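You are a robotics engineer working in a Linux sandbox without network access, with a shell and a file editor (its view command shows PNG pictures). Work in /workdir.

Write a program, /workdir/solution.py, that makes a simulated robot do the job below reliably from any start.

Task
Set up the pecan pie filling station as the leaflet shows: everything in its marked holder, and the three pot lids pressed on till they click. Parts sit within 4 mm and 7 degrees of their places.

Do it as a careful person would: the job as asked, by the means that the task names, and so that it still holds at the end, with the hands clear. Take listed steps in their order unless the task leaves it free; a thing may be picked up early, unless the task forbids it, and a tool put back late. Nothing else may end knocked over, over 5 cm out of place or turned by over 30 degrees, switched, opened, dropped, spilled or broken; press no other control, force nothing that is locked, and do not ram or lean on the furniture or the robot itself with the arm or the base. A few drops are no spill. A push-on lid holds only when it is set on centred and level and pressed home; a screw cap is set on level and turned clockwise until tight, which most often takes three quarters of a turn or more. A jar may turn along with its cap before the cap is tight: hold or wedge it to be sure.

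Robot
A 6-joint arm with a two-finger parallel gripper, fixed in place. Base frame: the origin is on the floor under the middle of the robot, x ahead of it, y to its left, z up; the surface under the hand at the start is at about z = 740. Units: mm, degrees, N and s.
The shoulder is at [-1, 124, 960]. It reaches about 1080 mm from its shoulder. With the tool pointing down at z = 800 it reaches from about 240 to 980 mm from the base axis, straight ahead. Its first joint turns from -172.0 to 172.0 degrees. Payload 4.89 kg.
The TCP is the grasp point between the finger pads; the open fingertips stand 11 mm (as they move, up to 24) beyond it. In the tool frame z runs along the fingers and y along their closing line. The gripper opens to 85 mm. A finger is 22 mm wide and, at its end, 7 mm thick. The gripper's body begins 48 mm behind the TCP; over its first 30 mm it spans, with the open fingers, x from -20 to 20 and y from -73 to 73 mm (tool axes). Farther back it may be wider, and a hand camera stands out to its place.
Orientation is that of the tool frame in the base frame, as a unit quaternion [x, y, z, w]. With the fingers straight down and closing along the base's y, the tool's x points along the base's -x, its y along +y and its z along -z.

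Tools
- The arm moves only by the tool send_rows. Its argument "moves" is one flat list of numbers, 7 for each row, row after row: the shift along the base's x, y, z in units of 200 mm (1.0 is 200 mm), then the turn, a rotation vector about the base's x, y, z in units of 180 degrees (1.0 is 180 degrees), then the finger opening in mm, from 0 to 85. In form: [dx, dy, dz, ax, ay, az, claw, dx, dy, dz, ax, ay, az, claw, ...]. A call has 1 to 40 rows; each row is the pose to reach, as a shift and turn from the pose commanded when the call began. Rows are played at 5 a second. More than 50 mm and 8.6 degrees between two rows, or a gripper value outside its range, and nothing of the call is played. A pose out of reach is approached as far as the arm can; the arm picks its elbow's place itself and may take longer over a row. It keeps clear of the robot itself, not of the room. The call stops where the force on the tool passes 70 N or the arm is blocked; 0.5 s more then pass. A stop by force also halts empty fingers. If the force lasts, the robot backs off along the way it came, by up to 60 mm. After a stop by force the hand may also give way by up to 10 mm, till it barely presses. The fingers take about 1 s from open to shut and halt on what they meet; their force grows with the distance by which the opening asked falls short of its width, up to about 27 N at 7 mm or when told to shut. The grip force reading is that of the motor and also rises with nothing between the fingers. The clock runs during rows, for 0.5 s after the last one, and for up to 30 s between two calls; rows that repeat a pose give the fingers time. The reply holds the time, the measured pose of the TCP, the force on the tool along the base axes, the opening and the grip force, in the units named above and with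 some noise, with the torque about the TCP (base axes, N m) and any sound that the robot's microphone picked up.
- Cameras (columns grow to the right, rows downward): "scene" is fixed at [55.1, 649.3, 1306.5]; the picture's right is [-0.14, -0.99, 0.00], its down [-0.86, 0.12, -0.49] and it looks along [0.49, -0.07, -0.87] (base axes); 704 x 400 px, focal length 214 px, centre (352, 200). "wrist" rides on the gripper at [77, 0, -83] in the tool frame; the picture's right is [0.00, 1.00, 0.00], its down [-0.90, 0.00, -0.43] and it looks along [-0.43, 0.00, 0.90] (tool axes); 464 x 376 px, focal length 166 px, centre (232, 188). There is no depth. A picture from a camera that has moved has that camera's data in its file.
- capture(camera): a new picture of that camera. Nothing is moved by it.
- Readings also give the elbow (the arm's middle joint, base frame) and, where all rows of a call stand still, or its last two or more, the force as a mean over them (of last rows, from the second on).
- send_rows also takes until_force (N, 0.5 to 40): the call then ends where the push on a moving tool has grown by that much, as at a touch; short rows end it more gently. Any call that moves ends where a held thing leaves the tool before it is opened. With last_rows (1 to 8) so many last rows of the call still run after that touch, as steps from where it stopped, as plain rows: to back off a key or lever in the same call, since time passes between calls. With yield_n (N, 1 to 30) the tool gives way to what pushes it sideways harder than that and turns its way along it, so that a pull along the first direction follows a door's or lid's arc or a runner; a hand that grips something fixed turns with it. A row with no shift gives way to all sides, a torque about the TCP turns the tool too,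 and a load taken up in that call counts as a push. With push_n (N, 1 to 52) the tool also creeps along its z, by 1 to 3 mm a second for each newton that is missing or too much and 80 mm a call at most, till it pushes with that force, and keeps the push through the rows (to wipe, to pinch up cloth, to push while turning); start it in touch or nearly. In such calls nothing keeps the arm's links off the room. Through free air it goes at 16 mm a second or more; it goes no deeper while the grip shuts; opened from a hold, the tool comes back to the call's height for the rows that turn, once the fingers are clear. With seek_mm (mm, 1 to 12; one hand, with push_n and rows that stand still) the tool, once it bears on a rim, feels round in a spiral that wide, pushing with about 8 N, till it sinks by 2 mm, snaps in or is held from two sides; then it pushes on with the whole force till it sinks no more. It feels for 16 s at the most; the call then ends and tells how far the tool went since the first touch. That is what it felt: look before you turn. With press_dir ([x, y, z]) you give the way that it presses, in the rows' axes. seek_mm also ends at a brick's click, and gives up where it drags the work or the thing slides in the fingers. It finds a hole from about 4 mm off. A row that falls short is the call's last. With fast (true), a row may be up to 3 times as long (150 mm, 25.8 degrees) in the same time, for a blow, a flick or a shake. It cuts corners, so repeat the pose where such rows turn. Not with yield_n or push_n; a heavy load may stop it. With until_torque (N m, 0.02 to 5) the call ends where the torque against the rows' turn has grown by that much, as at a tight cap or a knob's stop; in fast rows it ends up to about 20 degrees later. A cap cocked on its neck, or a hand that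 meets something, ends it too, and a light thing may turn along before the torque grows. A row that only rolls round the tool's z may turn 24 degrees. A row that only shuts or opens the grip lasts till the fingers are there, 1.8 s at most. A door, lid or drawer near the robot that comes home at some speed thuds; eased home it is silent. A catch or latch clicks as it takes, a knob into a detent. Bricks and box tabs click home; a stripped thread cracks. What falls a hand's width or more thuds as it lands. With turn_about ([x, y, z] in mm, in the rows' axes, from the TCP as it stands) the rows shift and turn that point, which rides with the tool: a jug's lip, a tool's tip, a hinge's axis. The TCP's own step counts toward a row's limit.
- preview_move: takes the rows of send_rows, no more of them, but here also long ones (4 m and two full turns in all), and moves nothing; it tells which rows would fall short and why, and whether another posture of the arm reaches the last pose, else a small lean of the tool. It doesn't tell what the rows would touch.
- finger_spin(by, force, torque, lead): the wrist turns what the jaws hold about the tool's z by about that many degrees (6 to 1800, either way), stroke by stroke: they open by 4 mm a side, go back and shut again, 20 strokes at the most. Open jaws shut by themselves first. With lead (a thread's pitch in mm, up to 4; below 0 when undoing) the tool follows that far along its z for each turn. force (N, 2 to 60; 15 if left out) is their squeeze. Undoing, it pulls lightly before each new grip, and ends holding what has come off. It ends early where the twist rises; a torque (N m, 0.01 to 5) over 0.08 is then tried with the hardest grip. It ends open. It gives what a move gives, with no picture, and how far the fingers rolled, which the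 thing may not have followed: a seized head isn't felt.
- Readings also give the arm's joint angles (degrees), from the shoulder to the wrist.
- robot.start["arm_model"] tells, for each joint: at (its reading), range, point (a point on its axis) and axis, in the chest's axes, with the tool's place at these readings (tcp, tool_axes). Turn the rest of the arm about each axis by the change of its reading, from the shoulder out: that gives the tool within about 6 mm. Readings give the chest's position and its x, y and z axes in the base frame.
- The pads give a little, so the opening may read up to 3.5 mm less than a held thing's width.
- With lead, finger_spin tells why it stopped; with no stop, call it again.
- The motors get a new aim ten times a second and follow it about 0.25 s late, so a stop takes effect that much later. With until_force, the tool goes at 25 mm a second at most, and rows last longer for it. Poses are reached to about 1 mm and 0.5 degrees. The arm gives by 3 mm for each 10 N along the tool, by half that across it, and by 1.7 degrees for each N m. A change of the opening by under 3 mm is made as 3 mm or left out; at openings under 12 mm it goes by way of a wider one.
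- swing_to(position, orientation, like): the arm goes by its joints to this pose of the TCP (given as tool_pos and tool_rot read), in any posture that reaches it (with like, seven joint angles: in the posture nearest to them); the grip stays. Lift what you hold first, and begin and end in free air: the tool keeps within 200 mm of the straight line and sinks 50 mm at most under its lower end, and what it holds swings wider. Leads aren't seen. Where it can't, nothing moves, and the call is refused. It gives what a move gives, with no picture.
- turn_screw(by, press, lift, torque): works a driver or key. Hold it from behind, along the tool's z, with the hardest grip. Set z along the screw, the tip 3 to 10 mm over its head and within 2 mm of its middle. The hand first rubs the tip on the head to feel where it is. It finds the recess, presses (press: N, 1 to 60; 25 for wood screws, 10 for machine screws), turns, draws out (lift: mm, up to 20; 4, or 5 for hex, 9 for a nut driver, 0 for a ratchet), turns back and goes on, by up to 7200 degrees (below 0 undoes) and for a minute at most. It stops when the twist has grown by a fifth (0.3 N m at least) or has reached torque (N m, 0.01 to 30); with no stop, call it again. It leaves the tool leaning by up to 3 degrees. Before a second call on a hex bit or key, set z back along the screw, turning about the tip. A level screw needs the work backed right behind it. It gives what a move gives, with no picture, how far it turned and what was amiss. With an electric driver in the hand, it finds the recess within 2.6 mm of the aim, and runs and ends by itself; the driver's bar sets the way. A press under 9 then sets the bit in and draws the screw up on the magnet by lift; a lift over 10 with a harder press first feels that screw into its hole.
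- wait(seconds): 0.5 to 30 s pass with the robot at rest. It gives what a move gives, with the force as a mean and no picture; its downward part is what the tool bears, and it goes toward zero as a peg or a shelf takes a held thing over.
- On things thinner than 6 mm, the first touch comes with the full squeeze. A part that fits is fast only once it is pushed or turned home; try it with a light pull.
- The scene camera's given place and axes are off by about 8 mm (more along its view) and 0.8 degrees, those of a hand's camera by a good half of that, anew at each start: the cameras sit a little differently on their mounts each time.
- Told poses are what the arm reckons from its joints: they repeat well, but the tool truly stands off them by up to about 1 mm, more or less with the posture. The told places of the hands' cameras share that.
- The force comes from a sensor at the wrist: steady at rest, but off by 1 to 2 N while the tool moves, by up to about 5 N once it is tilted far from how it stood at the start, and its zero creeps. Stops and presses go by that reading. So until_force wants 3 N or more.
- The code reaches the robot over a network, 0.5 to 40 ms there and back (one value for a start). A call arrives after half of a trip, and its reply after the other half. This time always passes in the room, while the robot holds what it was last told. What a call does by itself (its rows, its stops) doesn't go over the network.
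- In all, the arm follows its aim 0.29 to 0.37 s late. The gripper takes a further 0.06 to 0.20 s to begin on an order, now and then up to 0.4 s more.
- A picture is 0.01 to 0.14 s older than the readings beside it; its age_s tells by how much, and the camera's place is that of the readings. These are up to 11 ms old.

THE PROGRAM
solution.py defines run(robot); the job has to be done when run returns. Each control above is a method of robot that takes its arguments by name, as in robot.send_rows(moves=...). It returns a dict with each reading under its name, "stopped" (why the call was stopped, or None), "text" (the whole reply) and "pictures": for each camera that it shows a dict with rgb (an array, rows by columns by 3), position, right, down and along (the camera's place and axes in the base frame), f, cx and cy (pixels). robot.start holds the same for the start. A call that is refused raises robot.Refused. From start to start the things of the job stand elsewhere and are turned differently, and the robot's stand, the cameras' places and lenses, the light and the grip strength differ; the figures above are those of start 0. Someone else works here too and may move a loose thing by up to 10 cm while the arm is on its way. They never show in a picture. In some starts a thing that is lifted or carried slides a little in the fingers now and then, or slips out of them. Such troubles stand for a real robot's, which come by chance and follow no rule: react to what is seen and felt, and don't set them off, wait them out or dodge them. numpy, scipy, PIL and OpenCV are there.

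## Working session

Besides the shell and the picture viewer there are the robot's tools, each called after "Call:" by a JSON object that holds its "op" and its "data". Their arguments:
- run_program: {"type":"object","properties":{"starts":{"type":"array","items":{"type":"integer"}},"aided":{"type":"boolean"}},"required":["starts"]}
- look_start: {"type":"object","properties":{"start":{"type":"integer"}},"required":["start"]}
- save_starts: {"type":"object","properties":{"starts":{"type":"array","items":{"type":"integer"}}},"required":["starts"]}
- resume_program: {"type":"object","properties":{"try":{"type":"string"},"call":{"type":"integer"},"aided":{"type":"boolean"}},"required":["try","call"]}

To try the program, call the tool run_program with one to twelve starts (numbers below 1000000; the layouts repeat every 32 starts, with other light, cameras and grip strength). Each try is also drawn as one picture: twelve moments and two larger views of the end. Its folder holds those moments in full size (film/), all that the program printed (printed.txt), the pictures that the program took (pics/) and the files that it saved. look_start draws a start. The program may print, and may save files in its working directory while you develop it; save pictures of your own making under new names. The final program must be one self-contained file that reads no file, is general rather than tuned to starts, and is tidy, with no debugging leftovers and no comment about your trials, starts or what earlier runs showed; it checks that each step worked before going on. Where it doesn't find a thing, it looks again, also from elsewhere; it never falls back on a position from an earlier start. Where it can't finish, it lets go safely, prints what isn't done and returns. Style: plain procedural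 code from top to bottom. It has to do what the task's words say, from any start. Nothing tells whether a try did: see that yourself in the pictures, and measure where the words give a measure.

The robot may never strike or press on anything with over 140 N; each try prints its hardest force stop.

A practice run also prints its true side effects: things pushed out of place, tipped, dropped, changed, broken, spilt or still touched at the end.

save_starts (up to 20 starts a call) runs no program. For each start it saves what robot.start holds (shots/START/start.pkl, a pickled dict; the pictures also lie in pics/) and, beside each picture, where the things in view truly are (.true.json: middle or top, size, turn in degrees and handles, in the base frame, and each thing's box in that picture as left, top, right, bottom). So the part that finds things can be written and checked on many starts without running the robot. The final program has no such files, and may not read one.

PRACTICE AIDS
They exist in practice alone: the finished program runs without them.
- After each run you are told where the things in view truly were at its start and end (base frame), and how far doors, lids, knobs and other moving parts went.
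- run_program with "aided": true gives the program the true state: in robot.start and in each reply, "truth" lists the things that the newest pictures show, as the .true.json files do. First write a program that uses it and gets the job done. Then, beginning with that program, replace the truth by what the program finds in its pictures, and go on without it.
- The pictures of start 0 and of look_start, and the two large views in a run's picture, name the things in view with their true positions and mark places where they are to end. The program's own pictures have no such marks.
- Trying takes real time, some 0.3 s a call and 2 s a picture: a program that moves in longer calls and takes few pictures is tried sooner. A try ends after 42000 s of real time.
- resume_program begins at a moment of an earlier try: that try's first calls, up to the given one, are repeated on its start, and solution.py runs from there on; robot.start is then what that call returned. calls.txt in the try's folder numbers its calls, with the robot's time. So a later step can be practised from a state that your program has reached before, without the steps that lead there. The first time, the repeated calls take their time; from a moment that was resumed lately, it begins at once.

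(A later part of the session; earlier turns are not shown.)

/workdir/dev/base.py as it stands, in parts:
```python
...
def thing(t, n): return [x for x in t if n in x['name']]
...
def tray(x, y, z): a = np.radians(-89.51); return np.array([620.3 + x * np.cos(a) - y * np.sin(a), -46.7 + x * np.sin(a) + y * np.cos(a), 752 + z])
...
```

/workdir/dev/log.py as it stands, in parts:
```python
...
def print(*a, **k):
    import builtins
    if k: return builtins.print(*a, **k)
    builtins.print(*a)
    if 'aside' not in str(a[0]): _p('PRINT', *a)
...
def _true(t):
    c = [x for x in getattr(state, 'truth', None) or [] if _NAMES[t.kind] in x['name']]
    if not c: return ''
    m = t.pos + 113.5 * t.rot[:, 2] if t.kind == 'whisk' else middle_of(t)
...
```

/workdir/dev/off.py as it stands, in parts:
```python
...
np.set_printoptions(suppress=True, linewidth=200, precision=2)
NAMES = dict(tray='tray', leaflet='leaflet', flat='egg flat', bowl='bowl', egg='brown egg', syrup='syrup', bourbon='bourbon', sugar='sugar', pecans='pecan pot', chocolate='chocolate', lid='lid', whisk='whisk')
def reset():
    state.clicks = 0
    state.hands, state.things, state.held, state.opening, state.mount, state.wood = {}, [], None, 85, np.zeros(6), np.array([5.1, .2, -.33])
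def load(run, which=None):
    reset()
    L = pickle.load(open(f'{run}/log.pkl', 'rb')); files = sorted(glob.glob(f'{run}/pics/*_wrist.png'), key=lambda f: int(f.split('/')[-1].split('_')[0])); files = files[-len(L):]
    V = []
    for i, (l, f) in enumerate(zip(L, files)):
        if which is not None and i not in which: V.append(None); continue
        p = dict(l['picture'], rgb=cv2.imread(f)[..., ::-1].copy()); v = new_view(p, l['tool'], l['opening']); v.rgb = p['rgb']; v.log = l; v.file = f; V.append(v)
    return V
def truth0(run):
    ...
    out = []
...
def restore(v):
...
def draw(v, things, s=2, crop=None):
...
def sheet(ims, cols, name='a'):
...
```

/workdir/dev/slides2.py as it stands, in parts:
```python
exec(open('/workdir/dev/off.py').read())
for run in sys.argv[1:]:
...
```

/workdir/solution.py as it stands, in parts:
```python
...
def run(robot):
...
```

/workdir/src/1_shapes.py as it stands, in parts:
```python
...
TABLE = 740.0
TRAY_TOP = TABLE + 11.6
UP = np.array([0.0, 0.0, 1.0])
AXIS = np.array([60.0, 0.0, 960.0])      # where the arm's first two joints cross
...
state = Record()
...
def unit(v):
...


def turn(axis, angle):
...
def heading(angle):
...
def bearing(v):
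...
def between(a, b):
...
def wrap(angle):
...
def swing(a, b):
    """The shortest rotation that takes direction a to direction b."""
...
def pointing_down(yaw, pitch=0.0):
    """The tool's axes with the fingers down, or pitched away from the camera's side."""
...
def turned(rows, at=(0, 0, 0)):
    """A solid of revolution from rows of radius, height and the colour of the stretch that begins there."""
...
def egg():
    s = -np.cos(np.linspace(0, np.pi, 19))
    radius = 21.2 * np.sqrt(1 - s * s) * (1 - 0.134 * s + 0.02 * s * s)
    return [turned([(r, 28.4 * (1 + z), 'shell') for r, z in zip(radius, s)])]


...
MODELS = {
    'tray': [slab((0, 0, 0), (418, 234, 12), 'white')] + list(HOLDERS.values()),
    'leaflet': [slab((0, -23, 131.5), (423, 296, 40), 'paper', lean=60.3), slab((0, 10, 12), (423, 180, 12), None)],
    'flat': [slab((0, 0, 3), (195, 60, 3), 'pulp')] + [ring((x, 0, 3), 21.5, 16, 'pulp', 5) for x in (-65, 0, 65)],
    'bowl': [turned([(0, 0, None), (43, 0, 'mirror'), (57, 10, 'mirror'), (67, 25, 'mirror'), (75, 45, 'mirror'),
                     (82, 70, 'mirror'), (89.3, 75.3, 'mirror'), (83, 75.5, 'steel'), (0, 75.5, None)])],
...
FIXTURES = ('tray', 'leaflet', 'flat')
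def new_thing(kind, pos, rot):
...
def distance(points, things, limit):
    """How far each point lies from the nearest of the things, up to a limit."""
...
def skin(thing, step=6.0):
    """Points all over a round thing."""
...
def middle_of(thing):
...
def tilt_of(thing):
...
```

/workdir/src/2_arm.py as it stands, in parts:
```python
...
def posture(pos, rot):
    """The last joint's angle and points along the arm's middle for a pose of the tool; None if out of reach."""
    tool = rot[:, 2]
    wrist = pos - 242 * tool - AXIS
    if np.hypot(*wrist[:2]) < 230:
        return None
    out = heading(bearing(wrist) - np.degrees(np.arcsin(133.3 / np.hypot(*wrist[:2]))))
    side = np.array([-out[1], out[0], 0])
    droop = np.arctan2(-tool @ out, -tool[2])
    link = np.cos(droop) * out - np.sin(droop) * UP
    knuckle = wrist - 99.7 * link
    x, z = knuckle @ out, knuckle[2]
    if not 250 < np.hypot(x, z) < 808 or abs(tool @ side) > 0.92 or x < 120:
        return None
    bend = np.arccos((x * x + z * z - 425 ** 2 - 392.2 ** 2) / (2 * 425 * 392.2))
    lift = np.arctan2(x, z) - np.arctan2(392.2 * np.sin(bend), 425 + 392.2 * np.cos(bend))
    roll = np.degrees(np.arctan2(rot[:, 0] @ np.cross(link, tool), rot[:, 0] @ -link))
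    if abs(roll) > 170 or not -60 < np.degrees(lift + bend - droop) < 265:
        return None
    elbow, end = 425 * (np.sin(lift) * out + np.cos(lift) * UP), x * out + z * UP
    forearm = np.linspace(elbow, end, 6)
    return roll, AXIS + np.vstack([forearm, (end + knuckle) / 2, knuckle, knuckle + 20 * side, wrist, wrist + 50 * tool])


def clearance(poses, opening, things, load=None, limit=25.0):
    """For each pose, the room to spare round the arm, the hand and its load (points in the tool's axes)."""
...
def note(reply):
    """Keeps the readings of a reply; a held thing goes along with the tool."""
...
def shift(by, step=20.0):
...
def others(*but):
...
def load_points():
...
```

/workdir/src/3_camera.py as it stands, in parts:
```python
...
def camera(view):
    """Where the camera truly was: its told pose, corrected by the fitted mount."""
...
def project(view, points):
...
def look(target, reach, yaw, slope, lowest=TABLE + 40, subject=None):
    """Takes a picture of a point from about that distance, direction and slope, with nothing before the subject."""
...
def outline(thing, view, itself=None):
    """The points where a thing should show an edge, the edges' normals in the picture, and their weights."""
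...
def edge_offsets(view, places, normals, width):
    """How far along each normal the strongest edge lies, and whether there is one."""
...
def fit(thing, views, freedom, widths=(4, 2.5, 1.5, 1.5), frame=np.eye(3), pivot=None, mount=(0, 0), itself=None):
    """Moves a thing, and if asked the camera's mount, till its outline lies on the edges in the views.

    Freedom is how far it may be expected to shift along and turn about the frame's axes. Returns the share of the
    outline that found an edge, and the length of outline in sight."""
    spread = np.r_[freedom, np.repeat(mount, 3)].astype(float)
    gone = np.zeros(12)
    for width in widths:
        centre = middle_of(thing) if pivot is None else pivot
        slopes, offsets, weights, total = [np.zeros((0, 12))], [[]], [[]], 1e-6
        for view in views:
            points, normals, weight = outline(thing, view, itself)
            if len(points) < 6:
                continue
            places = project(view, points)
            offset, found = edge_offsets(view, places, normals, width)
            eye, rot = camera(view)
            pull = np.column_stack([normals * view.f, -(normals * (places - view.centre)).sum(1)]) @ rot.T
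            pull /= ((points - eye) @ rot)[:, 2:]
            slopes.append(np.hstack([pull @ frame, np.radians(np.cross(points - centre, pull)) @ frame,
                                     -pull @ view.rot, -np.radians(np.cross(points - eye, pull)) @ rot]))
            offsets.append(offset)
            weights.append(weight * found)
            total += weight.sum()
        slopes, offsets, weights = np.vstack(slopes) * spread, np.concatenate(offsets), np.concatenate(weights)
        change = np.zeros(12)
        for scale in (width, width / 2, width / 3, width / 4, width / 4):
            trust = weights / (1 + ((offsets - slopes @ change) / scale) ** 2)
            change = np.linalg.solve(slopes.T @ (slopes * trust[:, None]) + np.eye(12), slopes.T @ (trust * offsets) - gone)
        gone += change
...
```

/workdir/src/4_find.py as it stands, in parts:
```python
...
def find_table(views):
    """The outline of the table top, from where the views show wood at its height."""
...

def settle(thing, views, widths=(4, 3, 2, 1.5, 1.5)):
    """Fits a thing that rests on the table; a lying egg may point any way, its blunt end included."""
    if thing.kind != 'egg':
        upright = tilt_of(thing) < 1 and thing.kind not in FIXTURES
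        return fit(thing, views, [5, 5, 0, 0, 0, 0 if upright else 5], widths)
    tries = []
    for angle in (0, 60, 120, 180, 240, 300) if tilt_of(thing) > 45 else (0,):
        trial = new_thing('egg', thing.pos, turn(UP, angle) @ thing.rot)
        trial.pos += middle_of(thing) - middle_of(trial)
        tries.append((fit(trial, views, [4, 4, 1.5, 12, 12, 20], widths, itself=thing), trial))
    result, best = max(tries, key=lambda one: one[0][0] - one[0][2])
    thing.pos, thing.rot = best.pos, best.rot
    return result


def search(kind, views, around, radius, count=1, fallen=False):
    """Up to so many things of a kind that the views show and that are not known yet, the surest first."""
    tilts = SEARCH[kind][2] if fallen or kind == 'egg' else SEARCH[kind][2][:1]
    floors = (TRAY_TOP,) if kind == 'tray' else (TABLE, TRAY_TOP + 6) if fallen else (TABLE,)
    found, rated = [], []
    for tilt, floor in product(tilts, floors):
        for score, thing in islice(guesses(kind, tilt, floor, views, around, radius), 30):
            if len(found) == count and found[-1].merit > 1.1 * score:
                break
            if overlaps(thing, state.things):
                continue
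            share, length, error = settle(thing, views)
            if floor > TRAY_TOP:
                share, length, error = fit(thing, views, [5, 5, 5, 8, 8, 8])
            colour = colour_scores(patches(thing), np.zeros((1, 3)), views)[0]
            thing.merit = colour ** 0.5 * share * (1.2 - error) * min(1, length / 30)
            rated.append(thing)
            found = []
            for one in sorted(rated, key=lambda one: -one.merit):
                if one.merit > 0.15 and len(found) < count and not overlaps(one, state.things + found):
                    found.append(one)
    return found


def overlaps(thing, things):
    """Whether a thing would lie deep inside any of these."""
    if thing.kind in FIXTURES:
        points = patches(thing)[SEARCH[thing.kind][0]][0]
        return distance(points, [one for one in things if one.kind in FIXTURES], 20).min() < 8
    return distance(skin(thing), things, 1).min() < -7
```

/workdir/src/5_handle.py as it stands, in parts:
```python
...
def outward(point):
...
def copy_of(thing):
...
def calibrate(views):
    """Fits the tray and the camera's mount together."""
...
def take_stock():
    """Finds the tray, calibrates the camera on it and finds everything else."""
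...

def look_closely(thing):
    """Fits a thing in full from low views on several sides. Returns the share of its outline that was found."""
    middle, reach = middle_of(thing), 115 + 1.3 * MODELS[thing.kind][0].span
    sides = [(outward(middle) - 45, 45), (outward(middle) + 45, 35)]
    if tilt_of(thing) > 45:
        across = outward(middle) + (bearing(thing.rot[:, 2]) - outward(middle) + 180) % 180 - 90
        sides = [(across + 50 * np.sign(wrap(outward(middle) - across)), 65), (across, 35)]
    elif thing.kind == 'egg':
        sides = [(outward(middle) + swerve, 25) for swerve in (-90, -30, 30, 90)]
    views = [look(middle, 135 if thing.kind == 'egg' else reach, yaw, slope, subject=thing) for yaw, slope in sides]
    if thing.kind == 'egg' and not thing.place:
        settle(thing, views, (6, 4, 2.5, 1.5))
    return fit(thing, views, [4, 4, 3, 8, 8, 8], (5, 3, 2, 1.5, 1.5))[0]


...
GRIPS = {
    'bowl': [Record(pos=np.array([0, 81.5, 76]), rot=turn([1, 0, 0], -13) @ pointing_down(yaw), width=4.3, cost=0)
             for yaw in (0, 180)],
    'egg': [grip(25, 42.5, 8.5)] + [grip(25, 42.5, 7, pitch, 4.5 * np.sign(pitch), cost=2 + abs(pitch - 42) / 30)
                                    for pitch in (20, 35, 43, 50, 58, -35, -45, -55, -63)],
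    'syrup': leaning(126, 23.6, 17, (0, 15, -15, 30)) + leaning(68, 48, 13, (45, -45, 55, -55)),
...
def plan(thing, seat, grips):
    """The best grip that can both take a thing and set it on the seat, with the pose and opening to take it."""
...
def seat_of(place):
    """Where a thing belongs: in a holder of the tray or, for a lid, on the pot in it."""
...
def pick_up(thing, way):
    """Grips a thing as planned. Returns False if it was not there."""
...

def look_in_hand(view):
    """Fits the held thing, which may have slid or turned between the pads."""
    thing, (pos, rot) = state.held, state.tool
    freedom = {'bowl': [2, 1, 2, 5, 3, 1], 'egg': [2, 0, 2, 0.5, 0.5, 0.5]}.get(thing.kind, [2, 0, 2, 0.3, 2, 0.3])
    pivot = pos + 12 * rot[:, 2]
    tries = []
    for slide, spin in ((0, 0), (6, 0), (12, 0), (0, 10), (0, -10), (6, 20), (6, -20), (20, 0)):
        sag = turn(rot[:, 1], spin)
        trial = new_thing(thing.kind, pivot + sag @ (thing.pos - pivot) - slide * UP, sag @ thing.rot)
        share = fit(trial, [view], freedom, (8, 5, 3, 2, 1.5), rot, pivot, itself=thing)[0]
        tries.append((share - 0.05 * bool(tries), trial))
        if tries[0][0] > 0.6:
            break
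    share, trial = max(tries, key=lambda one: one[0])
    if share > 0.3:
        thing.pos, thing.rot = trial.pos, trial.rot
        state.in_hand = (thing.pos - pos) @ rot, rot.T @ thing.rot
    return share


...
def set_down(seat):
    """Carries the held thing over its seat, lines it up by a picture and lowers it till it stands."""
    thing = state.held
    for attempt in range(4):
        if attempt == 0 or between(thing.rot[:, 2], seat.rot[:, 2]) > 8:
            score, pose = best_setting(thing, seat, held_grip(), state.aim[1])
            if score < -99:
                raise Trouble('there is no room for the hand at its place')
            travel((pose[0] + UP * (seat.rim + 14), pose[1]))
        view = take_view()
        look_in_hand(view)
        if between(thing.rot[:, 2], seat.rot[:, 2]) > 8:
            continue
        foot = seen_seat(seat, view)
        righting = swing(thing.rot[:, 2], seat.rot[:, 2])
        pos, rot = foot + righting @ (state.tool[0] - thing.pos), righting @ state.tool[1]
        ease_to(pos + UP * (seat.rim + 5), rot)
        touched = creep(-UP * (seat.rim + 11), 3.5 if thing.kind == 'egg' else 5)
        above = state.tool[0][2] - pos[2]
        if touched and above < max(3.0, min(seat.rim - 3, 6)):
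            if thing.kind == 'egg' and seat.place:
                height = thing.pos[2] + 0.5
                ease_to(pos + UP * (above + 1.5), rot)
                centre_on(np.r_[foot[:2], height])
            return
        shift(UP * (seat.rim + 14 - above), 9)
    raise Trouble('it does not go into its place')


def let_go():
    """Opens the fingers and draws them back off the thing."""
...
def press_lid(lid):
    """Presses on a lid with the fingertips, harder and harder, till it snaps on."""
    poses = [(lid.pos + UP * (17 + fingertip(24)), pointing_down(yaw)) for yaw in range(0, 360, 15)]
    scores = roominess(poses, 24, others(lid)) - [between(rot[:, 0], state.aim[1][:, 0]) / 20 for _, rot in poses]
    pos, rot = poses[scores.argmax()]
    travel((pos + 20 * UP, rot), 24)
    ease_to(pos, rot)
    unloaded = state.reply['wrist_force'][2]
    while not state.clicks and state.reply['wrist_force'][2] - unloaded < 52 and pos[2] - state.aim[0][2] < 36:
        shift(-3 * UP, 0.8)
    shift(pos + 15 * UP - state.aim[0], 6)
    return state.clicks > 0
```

```bash
cd /workdir && cat > dev/ed.py <<'E'
def sub(f, a, b, n=1):
    f='/workdir/'+f; s=open(f).read(); assert s.count(a)>=1, (f,a); assert n!=1 or s.count(a)==1, (f,a,s.count(a)); open(f,'w').write(s.replace(a,b))
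def fun(f, name, new):
    """replace a whole top-level function"""
    import re
    f='/workdir/'+f; s=open(f).read(); m=re.search(r'^def '+name+r'\(.*?(?=^\S|\Z)(?<!^)|^def '+name+r'\(.*?\n(?=\n\n\S)|^def '+name+r'\(.*\Z', s, re.S|re.M) if 0 else None
    i=s.index('\ndef '+name+'(')+1; m=re.search(r'\n\n+(?=\S)', s[i:]); j=i+m.start() if m else len(s.rstrip('\n'))
    open(f,'w').write(s[:i]+new.strip('\n')+s[j:])
E
python3 - <<'E'
exec(open('/workdir/dev/ed.py').read())
f='src/2_arm.py'
sub(f,"""    if not 250 < np.hypot(x, z) < 808 or abs(tool @ side) > 0.92 or x < 120:""","""    if not 220 < np.hypot(x, z) < 812 or abs(tool @ side) > 0.92 or x < 100:""")
sub(f,"""    if abs(roll) > 170 or not""","""    if abs(roll) > 170 or np.degrees(lift) < -13 or not""")
fun(f,'line','''
def yaw_of(rot):
    return bearing(-(swing(rot[:, 2], -UP) @ rot)[:, 0])


def line(start, end, step=45.0, angle=7.5, curved=False):
    """Poses from one pose to another, straight or curving round the robot, in steps of at most that size."""
    (p0, r0), (p1, r1) = start, end
    yaw, roll = yaw_of(r0), wrap(yaw_of(r1) - yaw_of(r0))
    sweep = wrap(bearing(p1 - AXIS) - bearing(p0 - AXIS)) * curved
    count = int(max(np.linalg.norm(p1 - p0) / step, max(abs(roll), between(r0[:, 2], r1[:, 2])) / angle)) + 1
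    while True:
        poses = [(AXIS + turn(UP, sweep * f) @ ((p0 - AXIS) * (1 - f) + turn(UP, -sweep) @ (p1 - AXIS) * f),
                  swing(-UP, r0[:, 2] * (1 - f) + r1[:, 2] * f) @ pointing_down(yaw + roll * f))
                 for f in np.arange(count + 1) / count]
        if all(np.linalg.norm(a[0] - b[0]) <= step and np.trace(a[1].T @ b[1]) >= 1 + 2 * np.cos(np.radians(angle))
               for a, b in zip(poses, poses[1:])):
            return poses[1:]
        count += count // 5 + 1
''')
fun(f,'play','''
def rows_for(poses):
    pos, rot = state.aim
    return [float(value) for p, r in poses
            for value in (*(p - pos) / 200, *Rotation.from_matrix(r @ rot.T).as_rotvec() / np.pi, state.opening)]


def play(poses, opening=None, **options):
    """Sends the tool through the poses. Returns why it was stopped, or None."""
    state.opening = state.opening if opening is None else opening
    for first in range(0, len(poses), 40):
        note(state.robot.send_rows(moves=rows_for(poses[first:first + 40]), **options))
        if state.reply['stopped'] or 'out of reach' in state.reply['text']:
            state.aim = state.tool
            return state.reply['stopped'] or 'a pose was out of reach'
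        state.aim = poses[first:first + 40][-1]
    return None
''')
fun(f,'route','''
def lifted(pose, height):
    """A pose raised to a height, and drawn in or out as far as the arm needs for that."""
    pos, rot = pose
    out = heading(bearing(pos - AXIS))
    for by in (0, -20, 20, -45, 45, -80, 80, -130, 130):
        above = np.r_[pos[:2], height] + by * out
        if posture(above, rot) and posture(above + 0.3 * by * out, rot):
            return above, rot
    return pose


def detours(start, goal):
    """Yields the corners of ways between two poses: direct, or up, across and down, lowest first."""
    yield [start, goal]
    yaw = yaw_of(start[1]) + wrap(yaw_of(goal[1]) - yaw_of(start[1])) / 2
    for rise in (0, 20, 40, 60, 90, 120, 160, 200, 250, 300):
        height = max(start[0][2], goal[0][2]) + rise
        first, last = lifted(start, height), lifted(goal, height)
        yield [start, first, last, goal]
        middle = ((first[0] + last[0]) / 2 - AXIS)[:2]
        middle = np.r_[AXIS[:2] + unit(middle) * np.clip(np.hypot(*middle), 480, 760), height]
        for half_turn in (0, 180):
            yield [start, first, (middle, pointing_down(yaw + half_turn)), last, goal]


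def through(corners, step, angle):
    return [pose for a, b in zip(corners, corners[1:]) if not (np.allclose(a[0], b[0]) and np.allclose(a[1], b[1]))
            for pose in line(a, b, step, angle, curved=True)] or corners[-1:]


def within_reach(poses):
    """Asks the robot whether its arm can follow these poses."""
    sparse = poses[::-(len(poses) // 40 + 1)][::-1]
    return 'fall short' not in state.robot.preview_move(moves=rows_for(sparse))['text']


def route(goal, opening):
    """The lowest way to a pose that keeps well clear of everything, or else the clearest; None if there is none."""
    things, load = others(state.held), load_points()
    ends = [state.aim, goal]
    end_gaps = clearance(ends, opening, things, load)
    best, best_gap = None, -3.0
    for corners in detours(*ends):
        rows = through(corners, 35 if state.held else 46, 8.2)
        arms = [posture(*pose) for pose in rows]
        if not all(arms) or any(abs(a[0] - b[0]) > 40 for a, b in zip(arms, arms[1:])):
            continue
        poses = through(corners, 14, 6)
        wanted = np.full(len(poses), 20.0)
        for end, gap in zip(ends, end_gaps):
            away = np.array([np.hypot(*(p - end[0])[:2]) + 1.5 * between(r[:, 0], end[1][:, 0]) for p, r in poses])
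            wanted = np.minimum(wanted, np.clip(gap, -6, 3) - 1 + away / 3)
        gap = (clearance(poses, opening, things, load) - wanted).min(initial=0)
        if gap > best_gap and within_reach(rows):
            best, best_gap = rows, gap
            if gap >= 0:
                break
    return best
''')
f='src/3_camera.py'
sub(f,"""        slopes, offsets, weights, total = [np.zeros((0, 12))], [[]], [[]], 1e-6
""","""        slopes, offsets, weights, total = [np.zeros((0, 12))], [[]], [[]], 1e-6
""")
sub(f,"""            pull /= ((points - eye) @ rot)[:, 2:]
            slopes.append""","""            depth = (points - eye) @ rot[:, 2]
            coarse = np.maximum(1, 0.8 * view.f / depth)
            pull /= (depth * coarse)[:, None]
            slopes.append""")
sub(f,"offsets.append(offset)","offsets.append(offset / coarse)")
f='src/4_find.py'
sub(f,"""    return distance(skin(thing), things, 1).min() < -7""","""    return distance(np.vstack([skin(thing), middle_of(thing)]), things, 1).min() < -7""")
fun(f,'settle','''
def settle(thing, views, widths=(4, 3, 2, 1.5, 1.5)):
    """Fits a thing that rests on the table; an egg may stand in the flat or lie and point any way."""
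    if thing.kind != 'egg':
        upright = tilt_of(thing) < 1 and thing.kind not in FIXTURES
        return fit(thing, views, [5, 5, 0, 0, 0, 0 if upright else 5], widths)
    tries = []
    yaw, height = bearing(thing.rot[:, 2]), middle_of(thing)[2]
    for angle, tilt in [(angle, 98) for angle in range(0, 360, 60)] + [(0, 0), (0, 180)] * (height > TABLE + 25):
        trial = new_thing('egg', thing.pos, turn(UP, yaw + angle) @ turn([0, 1, 0], tilt))
        trial.pos += middle_of(thing) - middle_of(trial)
        tries.append((fit(trial, views, [4, 4, 2.5, 12, 12, 20], widths, itself=thing), trial))
    result, best = max(tries, key=lambda one: one[0][0] - one[0][2])
    thing.pos, thing.rot = best.pos, best.rot
    return result
''')
sub(f,"""    for tilt, floor in product(tilts, floors):
""","""    for tilt, floor in product(tilts, floors):
        floor += 3.5 * (kind == 'egg' and tilt == 0)
""")
sub(f,"if floor > TRAY_TOP:","if floor > TRAY_TOP and kind != 'egg':")
f='src/5_handle.py'
fun(f,'look_in_hand','''
def look_in_hand(view):
    """Fits the held thing, which may have slid between the pads."""
    thing, (pos, rot) = state.held, state.tool
    freedom = {'bowl': [2, 1, 2, 5, 3, 1], 'egg': [2, 0, 2, 0.5, 0.5, 0.5]}.get(thing.kind, [2, 0, 2, 0.3, 2, 0.3])
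    tries = []
    for slide in (0, 5, 10, 16):
        trial = new_thing(thing.kind, thing.pos - slide * UP, thing.rot)
        share = fit(trial, [view], freedom, (8, 5, 3, 2.5, 2), rot, pos + 12 * rot[:, 2], itself=thing)[0]
        tries.append((share - 0.15 * bool(tries), trial))
        if tries[0][0] > 0.7:
            break
    share, trial = max(tries, key=lambda one: one[0])
    if share > 0.3:
        thing.pos, thing.rot = trial.pos, trial.rot
        state.in_hand = (thing.pos - pos) @ rot, rot.T @ thing.rot
    return share
''')
sub(f,"""    shift(pos + 15 * UP - state.aim[0], 6)
""","""    play(line(state.aim, (pos, rot), step=6))
    shift(15 * UP)
""")
sub('dev/off.py',"    state.clicks = 0\n","    state.clicks = 0; state.robot = Record(preview_move=lambda moves: dict(text=''))\n")
E
cat > /tmp/w.py <<'E'
exec(open('/workdir/dev/off.py').read())
V=load('runs/014_start4',[45,54]); v=V[45]; restore(v); state.aim=v.tool; state.table=v.log['table']; state.reply=dict(opening=85)
def move(way,o): print(len(way), way[-1][0], max(p[0][2] for p in way)); state.aim=way[-1]
def take_view(): return v
t=time.time()
for e in [t for t in state.things if t.kind=='egg' and not t.place]:
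    state.aim=v.tool; look(middle_of(e),135,outward(middle_of(e))+40,35,subject=e); print(time.time()-t)
E
python3 /tmp/w.py
```

```text
Traceback (most recent call last):
  File "/tmp/w.py", line 7, in <module>
    state.aim=v.tool; look(middle_of(e),135,outward(middle_of(e))+40,35,subject=e); print(time.time()-t)
                      ~~~~^^^^^^^^^^^^^^^^^^^^^^^^^^^^^^^^^^^^^^^^^^^^^^^^^^^^^^^^
  File "<string>", line 506, in look
Trouble: there is no place to look from
```

```bash
cd /workdir && sed -i '/^t=time/,$d' /tmp/w.py && cat >> /tmp/w.py <<'E'
print(v.tool[0], posture(*v.tool) is not None, clearance([v.tool],85,state.things))
for e in [t for t in state.things if t.kind=='egg' and not t.place]: print(middle_of(e), tilt_of(e), distance(middle_of(e)[None],others(e),99))
print([(t.kind,middle_of(t).round().tolist()) for t in state.things])
E
python3 /tmp/w.py
```

```text
[563.  241.7 846.6] True [25.]
[173.43 416.79 760.36] 97.91263282439931 [-20.87]
[173.72 416.83 760.42] 92.3307902102263 [-20.82]
[('tray', [496.0, 429.0, 746.0]), ('leaflet', [746.0, 547.0, 862.0]), ('bowl', [434.0, 524.0, 788.0]), ('lid', [643.0, 137.0, 747.0]), ('lid', [516.0, 151.0, 747.0]), ('lid', [791.0, -42.0, 747.0]), ('chocolate', [767.0, 285.0, 782.0]), ('pecans', [712.0, 217.0, 782.0]), ('sugar', [965.0, 178.0, 782.0]), ('syrup', [754.0, 55.0, 808.0]), ('bourbon', [807.0, 124.0, 796.0]), ('whisk', [252.0, 403.0, 756.0]), ('flat', [141.0, 564.0, 741.0]), ('egg', [558.0, 250.0, 780.0]), ('egg', [173.0, 417.0, 760.0]), ('egg', [174.0, 417.0, 760.0])]
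```

```bash
cd /workdir && cat > dev/det.py <<'E'
"""detection regression: det.py runs..."""
exec(open('/workdir/dev/off.py').read())
def one(run):
    V = load(run, range(7))[:7]; state.tool = V[-1].tool
    state.table = find_table(V[:1]); t0 = time.time()
    state.tray = search('tray', V[:1], np.r_[AXIS[:2], TABLE] + 600 * heading(25), 650)[0]; state.things = [state.tray]
    calibrate(V); state.table = find_table(V)
    for kind, count in COUNTS.items(): state.things += search(kind, V, state.tray.pos, 800, count)
    T = truth0(run); out = []
    for kind in COUNTS:
        tr = [x for x in T if NAMES[kind] in x['name']]; mine = [t for t in state.things if t.kind == kind]
        if len(mine) < COUNTS[kind]: out.append(f'{kind} MISSING')
        for t in mine:
            m = t.pos + 113.5 * t.rot[:, 2] if kind == 'whisk' else middle_of(t)
            if not tr: out.append(f'{kind}?'); continue
            x = min(tr, key=lambda x: np.linalg.norm((m - x['centre'])[:2])); d = np.linalg.norm((m - x['centre'])[:2])
            if d > (30 if kind == 'leaflet' else 3.5) or t.merit < .28 or (kind == 'egg' and abs(tilt_of(t) - x['tilt']) > 20): out.append(f"{kind} d{d:.0f} m{t.merit:.2f} tilt {tilt_of(t):.0f}/{x['tilt']}")
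    return f'{run[5:]} {time.time() - t0:.0f}s ' + '; '.join(out)
from multiprocessing import Pool
with Pool(2) as p:
    for r in p.imap(one, sys.argv[1:]): print(r, flush=True)
E
python3 dev/det.py runs/014_* runs/011_start{2,3,7,8,10,11}
```

```text
multiprocessing.pool.RemoteTraceback: 
"""
Traceback (most recent call last):
  File "/workdir/dev/det.py", line 8, in one
    for kind, count in COUNTS.items(): state.things += search(kind, V, state.tray.pos, 800, count)
                                                       ~~~~~~^^^^^^^^^^^^^^^^^^^^^^^^^^^^^^^^^^^^^
  File "<string>", line 801, in search
  File "<string>", line 780, in settle
TypeError: can't multiply sequence by non-int of type 'numpy.bool'
"""

The above exception was the direct cause of the following exception:

Traceback (most recent call last):
  File "/workdir/dev/det.py", line 21, in <module>
    for r in p.imap(one, sys.argv[1:]): print(r, flush=True)
             ~~~~~~^^^^^^^^^^^^^^^^^^^
TypeError: can't multiply sequence by non-int of type 'numpy.bool'
```

```bash
cd /workdir && python3 - <<'E'
exec(open('/workdir/dev/ed.py').read())
sub('src/4_find.py',"""    yaw, height = bearing(thing.rot[:, 2]), middle_of(thing)[2]
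    for angle, tilt in [(angle, 98) for angle in range(0, 360, 60)] + [(0, 0), (0, 180)] * (height > TABLE + 25):
""","""    yaw, standing = bearing(thing.rot[:, 2]), [(0, 0), (0, 180)] if middle_of(thing)[2] > TABLE + 25 else []
    for angle, tilt in [(angle, 98) for angle in range(0, 360, 60)] + standing:
""")
E
python3 dev/det.py runs/014_* runs/011_start{2,3,7,8,10,11}
```

```text
014_start0 22s 
014_start1 24s leaflet?
014_start15 23s leaflet?
014_start19 22s leaflet?
014_start24 24s 
014_start4 52s leaflet?; flat d1 m0.24 tilt 0/0; egg MISSING
014_start6 29s leaflet?; flat d1 m0.24 tilt 0/0
014_start9 28s sugar d4 m0.38 tilt 0/0
011_start2 26s 
011_start3 24s chocolate d2 m0.27 tilt 0/0
011_start7 23s leaflet?
011_start8 24s leaflet?
011_start10 28s leaflet?; chocolate d4 m0.57 tilt 0/0
011_start11 27s leaflet?
```

```bash
cd /workdir && cat > dev/eggs.py <<'E'
exec(open('/workdir/dev/off.py').read())
def sets(runs, placed=True):
    out=[]
    for run in runs:
        L=pickle.load(open(run+'/log.pkl','rb')); groups=[]
        for i,l in enumerate(L):
            if l['tag']=='look<look_closely':
                if groups and groups[-1][-1]==i-1 and all(np.allclose(a[1],b[1]) for a,b in zip(l['things'],L[i-1]['things'])): groups[-1].append(i)
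                else: groups.append([i])
        V=load(run,[i for g in groups for i in g])
        for g in groups:
            vs=[V[i] for i in g]; restore(vs[0])
            t=min(state.things,key=lambda t:sum(np.linalg.norm(project(v,middle_of(t))-[232,188]) for v in vs))
            if t.kind=='egg' and bool(t.place)==placed:
                c=[x for v in vs for x in v.log['truth'] if 'brown egg' in x['name']]
                out.append(Record(run=run,views=vs,k=[o is t for o in state.things].index(True),true=min(c,key=lambda x:np.linalg.norm(middle_of(t)-x['centre']))))
    return out
def refit(s, views=None):
    restore(s.views[0]); t=state.things[s.k]
    if not t.place: settle(t, s.views, (6,4,2.5,1.5))
    r=fit(t,views or s.views,[4,4,3,8,8,8],(5,3,2,1.5,1.5)); return t,r
E
cat > /tmp/w.py <<'E'
exec(open('/workdir/dev/eggs.py').read())
runs=['runs/014_start%d'%s for s in (1,4,9,15,19,24)]
for placed in (True,False):
  S=sets(runs,placed); R=[]
  for s in S:
    t,r=refit(s)
    for v in s.views:
        p,n,w=outline(t,v); u=project(v,p); o,f=edge_offsets(v,u,n,2); eye,rot=camera(v)
        sign=np.sign(((u-project(v,middle_of(t)))*n).sum(1)); loc=(p-t.pos)@t.rot
        R+=list(zip(loc[f,2],(o*sign*((p-eye)@rot[:,2])/v.f)[f]))
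  R=np.array(R); print(len(S),[(a,round(float(np.median(R[(R[:,0]>=a)&(R[:,0]<a+4),1])),2)) for a in range(0,57,4) if ((R[:,0]>=a)&(R[:,0]<a+4)).sum()>20])
S=sets(['runs/014_start24']); s=S[5]; t,r=refit(s); print(s.true,tilt_of(t),[(round(bearing(v.rot[:,2])),round(between(v.rot[:,2],-UP))) for v in s.views])
sheet([draw(v,[t],5,420) for v in s.views],4)
E
python3 /tmp/w.py
```

```text
Traceback (most recent call last):
  File "/tmp/w.py", line 8, in <module>
    p,n,w=outline(t,v); u=project(v,p); o,f=edge_offsets(v,u,n,2); eye,rot=camera(v)
                                            ~~~~~~~~~~~~^^^^^^^^^
  File "<string>", line 571, in edge_offsets
  File "<string>", line 571, in <genexpr>
  File "<string>", line 452, in pixels
cv2.error: OpenCV(4.12.0) /io/opencv/modules/imgproc/src/imgwarp.cpp:1703: error: (-215:Assertion failed) !_map1.empty() in function 'remap'
```

View /workdir/view/a.png

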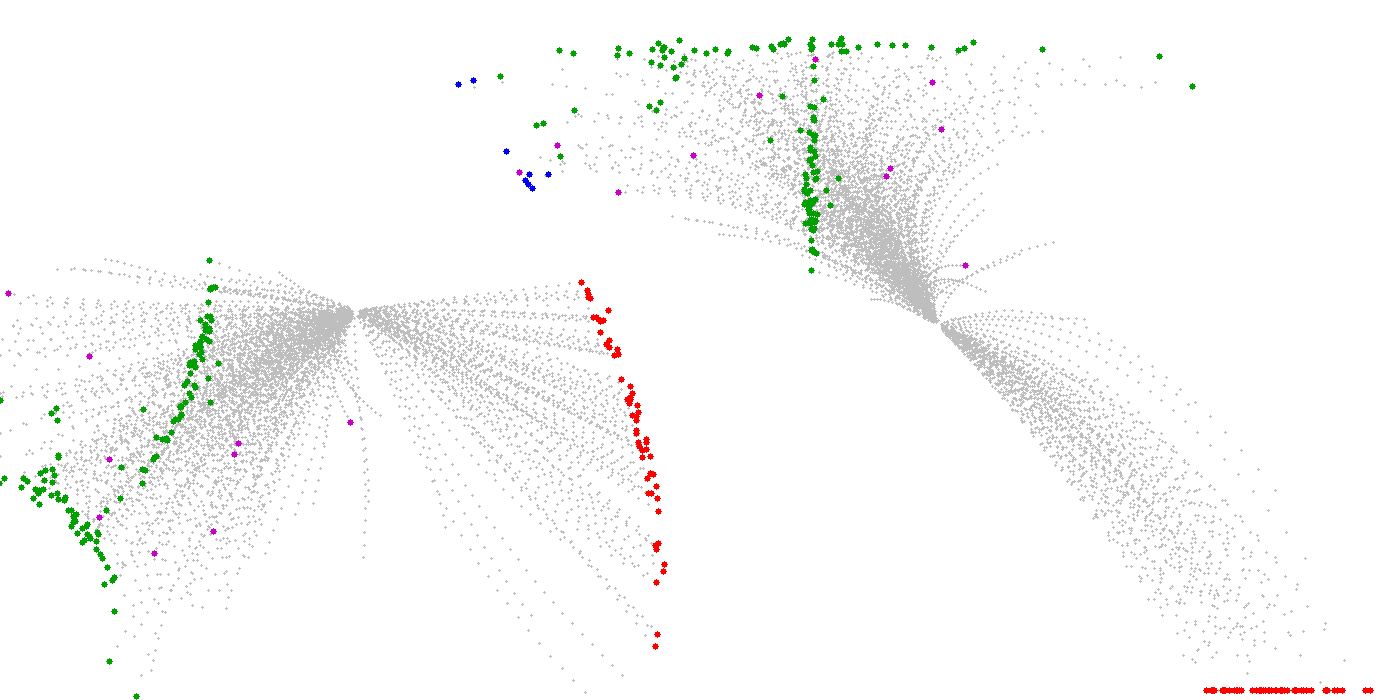

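```bash
cd /workdir && sed -i 's/p,n,w=outline(t,v); u=project(v,p); o,f/p,n,w=outline(t,v)\n        if len(p)<6: continue\n        u=project(v,p); o,f/' /tmp/w.py && python3 /tmp/w.py
```

```text
67 [(4, 0.6), (8, 0.3), (12, 0.25), (16, 0.05), (20, -0.12), (24, -0.15), (28, -0.14), (32, -0.1), (36, -0.06), (40, -0.05), (44, -0.06), (48, -0.02), (52, 0.08), (56, 0.19)]
24 [(0, -0.04), (4, 0.02), (8, 0.04), (12, 0.03), (16, 0.0), (20, -0.04), (24, -0.07), (28, -0.07), (32, -0.06), (36, -0.05), (40, -0.07), (44, -0.08), (48, -0.06), (52, 0.03), (56, 0.17)]
{'name': 'brown egg', 'centre': [518.0, 14.0, 779.0], 'size': [43.0, 43.0, 57.0], 'yaw': -164.0, 'tilt': 10, 'foot_top_z': [747.0, 811.0]} 7.443733077507256 [(-69, 77), (-49, 77), (51, 67), (112, 77)]
```

View /workdir/view/a.png

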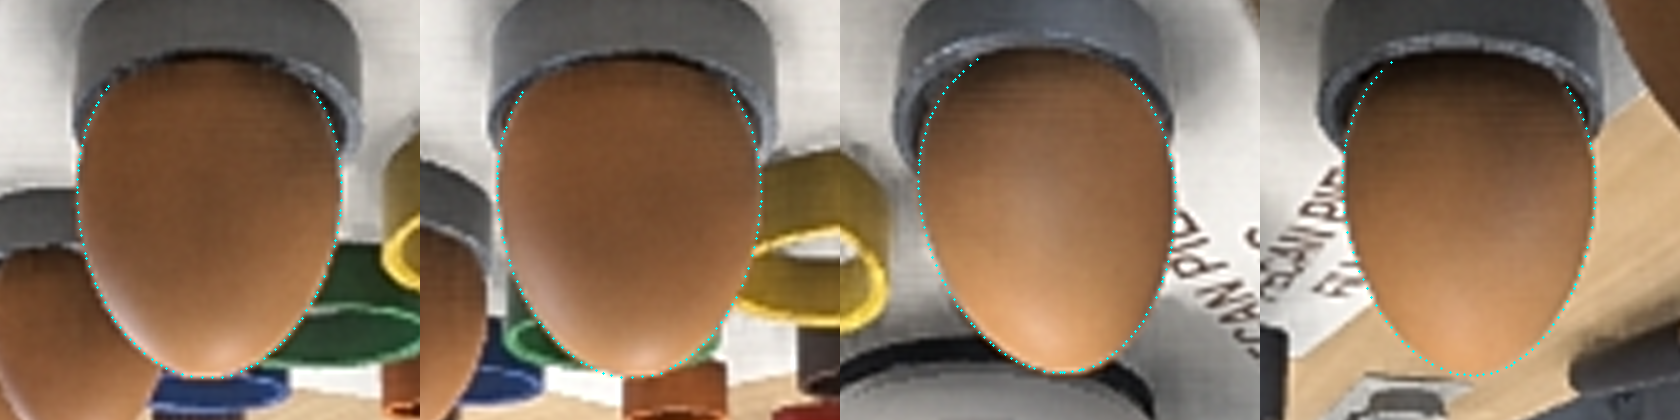

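```bash
cd /workdir && cat > /tmp/w.py <<'E'
exec(open('/workdir/dev/eggs.py').read())
S=sets(['runs/014_start%d'%s for s in (1,4,9,15,19,24)]+['runs/012_start5'])
_o=outline; cut=0
def outline(thing,view,itself=None):
    p,n,w=_o(thing,view,itself); k=p[:,2]>TRAY_TOP+cut; return p[k],n[k],w[k]
def model(R,H,a,b,n=19):
    s=-np.cos(np.linspace(0,np.pi,n)); r=R*np.sqrt(1-s*s)*(1-a*s+b*s*s); MODELS['egg']=[turned([(x,H*(1+z),'shell') for x,z in zip(r,s)])]
for s in S:
    for v in s.views: v.lab0=v.lab.copy()
def ev(tag):
    e=[]; g=[]
    for s in S:
        t,r=refit(s); e.append(tilt_of(t)-s.true['tilt'])
        state.tray=state.things[0]; g.append(np.hypot(*(middle_of(t)-seat_of(t.place).pos)[:2])-.05*tilt_of(t))
    e=np.array(e); print(tag,'bias %.2f sd %.2f max %.1f | 2-view sd %.2f | gap %.2f sd %.2f'%(e[:-7].mean(),e[:-7].std(),abs(e[:-7]).max(),e[-7:].std(),np.mean(g),np.std(g)),flush=True)
for cut in (0,17,20,23): ev(f'cut {cut}')
cut=20
model(21.15,28.5,.134,.02,31); ev('fine')
for wl in (.15,1.):
    for s in S:
        for v in s.views: v.lab=v.lab0*np.float32([wl/.45,1,1])
    for cut in (0,20): ev(f'L {wl} cut {cut}')
E
python3 /tmp/w.py
```

```text
cut 0 bias -0.68 sd 1.17 max 3.8 | 2-view sd 1.41 | gap 2.37 sd 0.34
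cut 17 bias -1.15 sd 1.42 max 6.4 | 2-view sd 1.18 | gap 2.44 sd 0.38
cut 20 bias -1.41 sd 2.12 max 12.3 | 2-view sd 1.12 | gap 2.46 sd 0.40
cut 23 bias -1.55 sd 2.28 max 13.1 | 2-view sd 1.14 | gap 2.49 sd 0.41
fine bias -1.55 sd 2.45 max 13.1 | 2-view sd 1.16 | gap 2.44 sd 0.40
L 0.15 cut 0 bias -0.84 sd 1.38 max 4.3 | 2-view sd 1.85 | gap 2.35 sd 0.35
L 0.15 cut 20 bias -1.52 sd 1.91 max 12.1 | 2-view sd 1.68 | gap 2.44 sd 0.43
L 1.0 cut 0 bias -0.69 sd 1.54 max 8.9 | 2-view sd 1.17 | gap 2.38 sd 0.37
L 1.0 cut 20 bias -1.41 sd 2.37 max 13.2 | 2-view sd 1.11 | gap 2.44 sd 0.38
```

```bash
cd /workdir && sed -i '/^for cut in (0,17/,$d' /tmp/w.py && cp /tmp/w.py /tmp/w0.py && cat >> /tmp/w.py <<'E'
mv=0
for s in S:
    c=[[ (x['tilt'],x['centre']) for x in v.log['truth'] if 'brown egg' in x['name'] and np.linalg.norm(np.subtract(x['centre'],s.true['centre']))<9] for v in s.views]
    mv+= any(a!=c[0] for a in c)
print('moving',mv,'of',len(S))
for s in S:
    for v in s.views: v.pos0=v.pos.copy(); v.mount0=v.log['mount'].copy()
def register(fr):
    d=[]
    for s in S:
        restore(s.views[0]); t,_=refit(s); tray=state.things[0]
        for v in s.views:
            v.pos=v.pos0; c=copy_of(tray); fit(c,[v],[fr,fr,fr,0,0,0],(3,2,1.5),itself=tray); v.pos=v.pos0-(c.pos-tray.pos); d.append((c.pos-tray.pos)@v.rot)
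    print('shift',np.mean(d,0),np.std(d,0))
register(.5)
for cut in (0,17): ev(f'registered cut {cut}')
for s in S:
    for v in s.views: v.pos=v.pos0
    restore(s.views[0]); t,_=refit(s); fit(state.things[0],s.views,[.3,.3,.3,0,0,.05],(3,2,1.5),mount=(1,.3)); s.views[0].log['mount']=state.mount
for cut in (0,17): ev(f'mount cut {cut}')
E
python3 /tmp/w.py
```

```text
moving 0 of 75
shift [-0.05 -0.47 -0.19] [0.32 0.33 0.35]
registered cut 0 bias -0.51 sd 0.95 max 3.5 | 2-view sd 1.36 | gap 2.30 sd 0.22
registered cut 17 bias -0.80 sd 0.85 max 2.6 | 2-view sd 1.13 | gap 2.36 sd 0.24
mount cut 0 bias -0.65 sd 1.16 max 3.2 | 2-view sd 1.32 | gap 2.33 sd 0.38
mount cut 17 bias -1.04 sd 1.05 max 3.3 | 2-view sd 1.01 | gap 2.40 sd 0.42
```

```bash
cd /workdir && python3 - <<'E'
exec(open('/workdir/dev/ed.py').read())
sub('src/5_handle.py','''def look_closely(thing):''','''def line_up(view):
    """Shifts a view till it agrees with the tray, which takes out the arm's own error in that posture."""
    tray = copy_of(state.tray)
    fit(tray, [view], [0.5, 0.5, 0.5, 0, 0, 0], (3, 2, 1.5), itself=state.tray)
    view.pos = view.pos + state.tray.pos - tray.pos


def look_closely(thing):''')
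sub('src/5_handle.py','''    if thing.kind == 'egg' and not thing.place:
        settle''','''    if thing.place:
        for view in views:
            line_up(view)
    elif thing.kind == 'egg':
        settle''')
sub('src/1_shapes.py',"21.2 * np.sqrt","21.15 * np.sqrt"); sub('src/1_shapes.py',"28.4 * (1 + z)","28.5 * (1 + z)")
E
grep -n "egg 3 True ---" runs/014_start24/trace.txt; cat > /tmp/x.py <<'E'
def run(robot):
    state.robot, state.hands, state.things, state.held = robot, {}, [], None
    state.mount, state.wood, state.opening, state.clicks = np.zeros(6), np.array([5.1, 0.2, -0.33]), 85, 0
    note(robot.start); state.aim = state.tool; take_stock()
    egg = placed('egg 3'); global centre_on
    keep = centre_on; n = 0
    for rep in range(2):
      for f, u, c in ((0, 0, 0), (.8, 3, 0), (1.3, 2.5, 0), (1.8, 2, 0), (1.3, 2.5, 1)):
        for ang in (0, 90, 180, 270):
            if (ang // 90 + rep) % 2 and f in (0, 1.8): continue
            centre_on = keep if c else (lambda p: None)
            seat = seat_of('egg 3'); way = plan(egg, seat, GRIPS['egg'])
            if not pick_up(egg, way): print('no pick'); return
            d = heading(bearing(state.tool[1][:, 0]) + ang)
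            seat.pos = seat.pos + f * d; seat.rot = turn(np.cross(UP, d), u)
            if not c: seat.place = 'egg 3'
            state.lift = c
            set_down(seat); inh = _true(egg); F = state.reply['wrist_force']; let_go(); egg.place = 'egg 3'
            look_closely(egg); off = middle_of(egg) - seat_of('egg 3').pos
            x = min([x for x in state.truth if 'brown egg' in x['name']], key=lambda x: np.linalg.norm(middle_of(egg) - x['centre']))
            _p('EXP', f, u, c, ang, f'true {x["tilt"]} me {tilt_of(egg):.1f} dir {wrap(bearing(off) - bearing(d)):.0f} off {np.hypot(*off[:2]):.1f} F {F} in hand {inh[-3:]}')
E
python3 - <<'E'
exec(open('/workdir/dev/ed.py').read())
sub('src/5_handle.py',"if thing.kind == 'egg' and seat.place:","if thing.kind == 'egg' and seat.place and state.lift:")
E
```

```text
47: 257.8 c137 v37 try_step egg 3 True ----------------- 
```

```bash
cd /workdir && python3 dev/res.py runs/014_start24 37 1 /tmp/x.py
```

```text
resume call 136
```

Call:
{"op": "resume_program", "data": {"try": "014_start24", "call": 136, "aided": true}}

```text
start 24: the program ran to its end; ended at 1421 s after 1006 calls; force stops 0; side effects: none; picture: runs/017_start24/film.png
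truly, at the start (base frame, mm): filling station tray middle [602.0, 18.0, 763.0], turned -98.0 degrees; small mixing bowl middle [637.0, 415.0, 778.0], turned -44.0 degrees; brown egg middle [474.0, 434.0, 772.0], turned -163.0 degrees; brown egg middle [379.0, 578.0, 759.0], turned -140.0 degrees; brown egg middle [397.0, 287.0, 759.0], turned 12.0 degrees; sugar pot middle [515.0, -261.0, 782.0], turned 88.0 degrees; pecan pot middle [607.0, -264.0, 782.0], turned -72.0 degrees; chocolate chip pot middle [564.0, -442.0, 782.0], turned 3.0 degrees; corn syrup bottle middle [395.0, -431.0, 807.0], turned 58.0 degrees; bourbon bottle middle [408.0, -144.0, 796.0], turned 122.0 degrees; short whisk middle [384.0, 117.0, 759.0], turned -90.0 degrees; pot lid middle [429.0, -325.0, 747.0], turned -115.0 degrees; pot lid middle [817.0, -180.0, 747.0], turned -151.0 degrees; pot lid middle [827.0, -318.0, 747.0], turned -156.0 degrees; leaflet middle [898.0, 126.0, 873.0], turned -90.0 degrees; egg flat middle [445.0, 400.0, 749.0], turned -90.0 degrees
truly, at the end (base frame, mm): filling station tray middle [603.0, 18.0, 763.0], turned -98.0 degrees; small mixing bowl middle [641.0, 124.0, 789.0], turned -42.0 degrees; brown egg middle [474.0, 434.0, 772.0], turned -163.0 degrees; brown egg middle [503.0, -141.0, 779.0], turned -139.0 degrees; brown egg middle [397.0, 287.0, 759.0], turned 12.0 degrees; sugar pot middle [515.0, -261.0, 782.0], turned 88.0 degrees; pecan pot middle [607.0, -264.0, 782.0], turned -72.0 degrees; chocolate chip pot middle [564.0, -442.0, 782.0], turned 3.0 degrees; corn syrup bottle middle [395.0, -431.0, 807.0], turned 58.0 degrees; bourbon bottle middle [408.0, -144.0, 796.0], turned 122.0 degrees; short whisk middle [384.0, 117.0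, 759.0], turned -90.0 degrees; pot lid middle [429.0, -325.0, 747.0], turned -115.0 degrees; pot lid middle [817.0, -180.0, 747.0], turned -151.0 degrees; pot lid middle [827.0, -318.0, 747.0], turned -156.0 degrees
```

```bash
cd /workdir && grep -E "EXP|!!" runs/017_*/trace.txt | sed 's/.*EXP//'
```

```text
 0 0 0 0 true 8 me 6.9 dir -32 off 2.8 F [-0.1, -0.1, 0.8] in hand  2]
 0 0 0 180 true 4 me 2.4 dir -154 off 2.1 F [0.2, 0.1, 0.6] in hand  1]
 0.8 3 0 0 true 10 me 9.6 dir -106 off 3.1 F [0.1, 0.2, 1.4] in hand  4]
 0.8 3 0 90 true 4 me 3.4 dir -9 off 2.2 F [-0.4, -0.6, 1.1] in hand  4]
 0.8 3 0 180 true 8 me 6.4 dir 144 off 2.7 F [-0.7, 0.7, 1.0] in hand  2]
 0.8 3 0 270 true 2 me 2.4 dir 30 off 2.4 F [-1.0, 0.0, 1.2] in hand  3]
 1.3 2.5 0 0 true 12 me 11.2 dir -73 off 3.0 F [-0.9, 0.6, 0.0] in hand  4]
 1.3 2.5 0 90 true 18 me 18.1 dir 61 off 3.4 F [-0.1, 0.6, -0.4] in hand  4]
 1.3 2.5 0 180 true 3 me 3.4 dir -13 off 2.3 F [-0.9, 0.4, 0.4] in hand  2]
 1.3 2.5 0 270 true 8 me 8.2 dir 13 off 2.9 F [-0.7, 0.4, 1.6] in hand  7]
 1.8 2 0 0 true 13 me 13.4 dir -150 off 3.2 F [0.4, -1.5, -0.6] in hand  2]
 1.8 2 0 180 true 9 me 7.4 dir -124 off 2.5 F [-0.8, 0.1, -0.4] in hand  0]
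 1.3 2.5 1 0 true 8 me 8.6 dir -127 off 2.9 F [0.0, 0.2, -0.6] in hand  4]
 1.3 2.5 1 90 true 13 me 12.0 dir 153 off 3.0 F [-1.2, -0.2, -0.1] in hand  1]
 1.3 2.5 1 180 true 9 me 8.4 dir 99 off 2.5 F [-1.6, -2.2, -0.6] in hand  3]
 1.3 2.5 1 270 true 4 me 3.3 dir 114 off 2.1 F [-0.6, 0.2, 0.1] in hand  2]
 0 0 0 90 true 6 me 5.1 dir -24 off 2.8 F [-1.5, 0.7, 0.7] in hand  2]
 0 0 0 270 true 7 me 5.4 dir 105 off 2.8 F [-0.9, 0.1, 0.1] in hand  2]
 0.8 3 0 0 true 6 me 4.5 dir -17 off 2.5 F [-0.5, -0.2, 0.3] in hand  5]
 0.8 3 0 90 true 4 me 4.3 dir -25 off 2.5 F [-0.6, 0.3, 0.4] in hand  4]
 0.8 3 0 180 true 7 me 6.5 dir 24 off 2.5 F [-1.0, 0.7, 0.5] in hand  3]
 0.8 3 0 270 true 6 me 5.5 dir 13 off 2.6 F [-0.5, -0.3, 0.6] in hand  4]
 1.3 2.5 0 0 true 8 me 7.9 dir -143 off 2.7 F [-1.2, 0.1, 1.4] in hand  3]
 1.3 2.5 0 90 true 10 me 8.9 dir 149 off 2.5 F [-0.8, 0.2, 0.9] in hand  1]
 1.3 2.5 0 180 true 8 me 6.9 dir 110 off 2.2 F [-0.5, -0.2, 1.0] in hand  4]
 1.3 2.5 0 270 true 2 me 3.4 dir 6 off 2.3 F [-1.7, -0.3, 0.4] in hand  2]
 1.8 2 0 90 true 11 me 11.0 dir 114 off 2.7 F [-1.4, -0.1, 0.2] in hand  2]
 1.8 2 0 270 true 8 me 7.4 dir -82 off 2.6 F [-0.2, -1.0, 0.4] in hand  4]
 1.3 2.5 1 0 true 21 me 19.8 dir 161 off 3.2 F [-0.1, -0.3, -0.2] in hand  1]
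 1.3 2.5 1 90 true 7 me 7.3 dir 57 off 2.6 F [-2.4, 1.1, -0.3] in hand  3]
 1.3 2.5 1 180 true 8 me 8.1 dir 126 off 2.6 F [-1.0, -0.4, -0.5] in hand  3]
 1.3 2.5 1 270 true 10 me 11.2 dir -64 off 3.4 F [-1.3, -1.2, 0.1] in hand  3]
```

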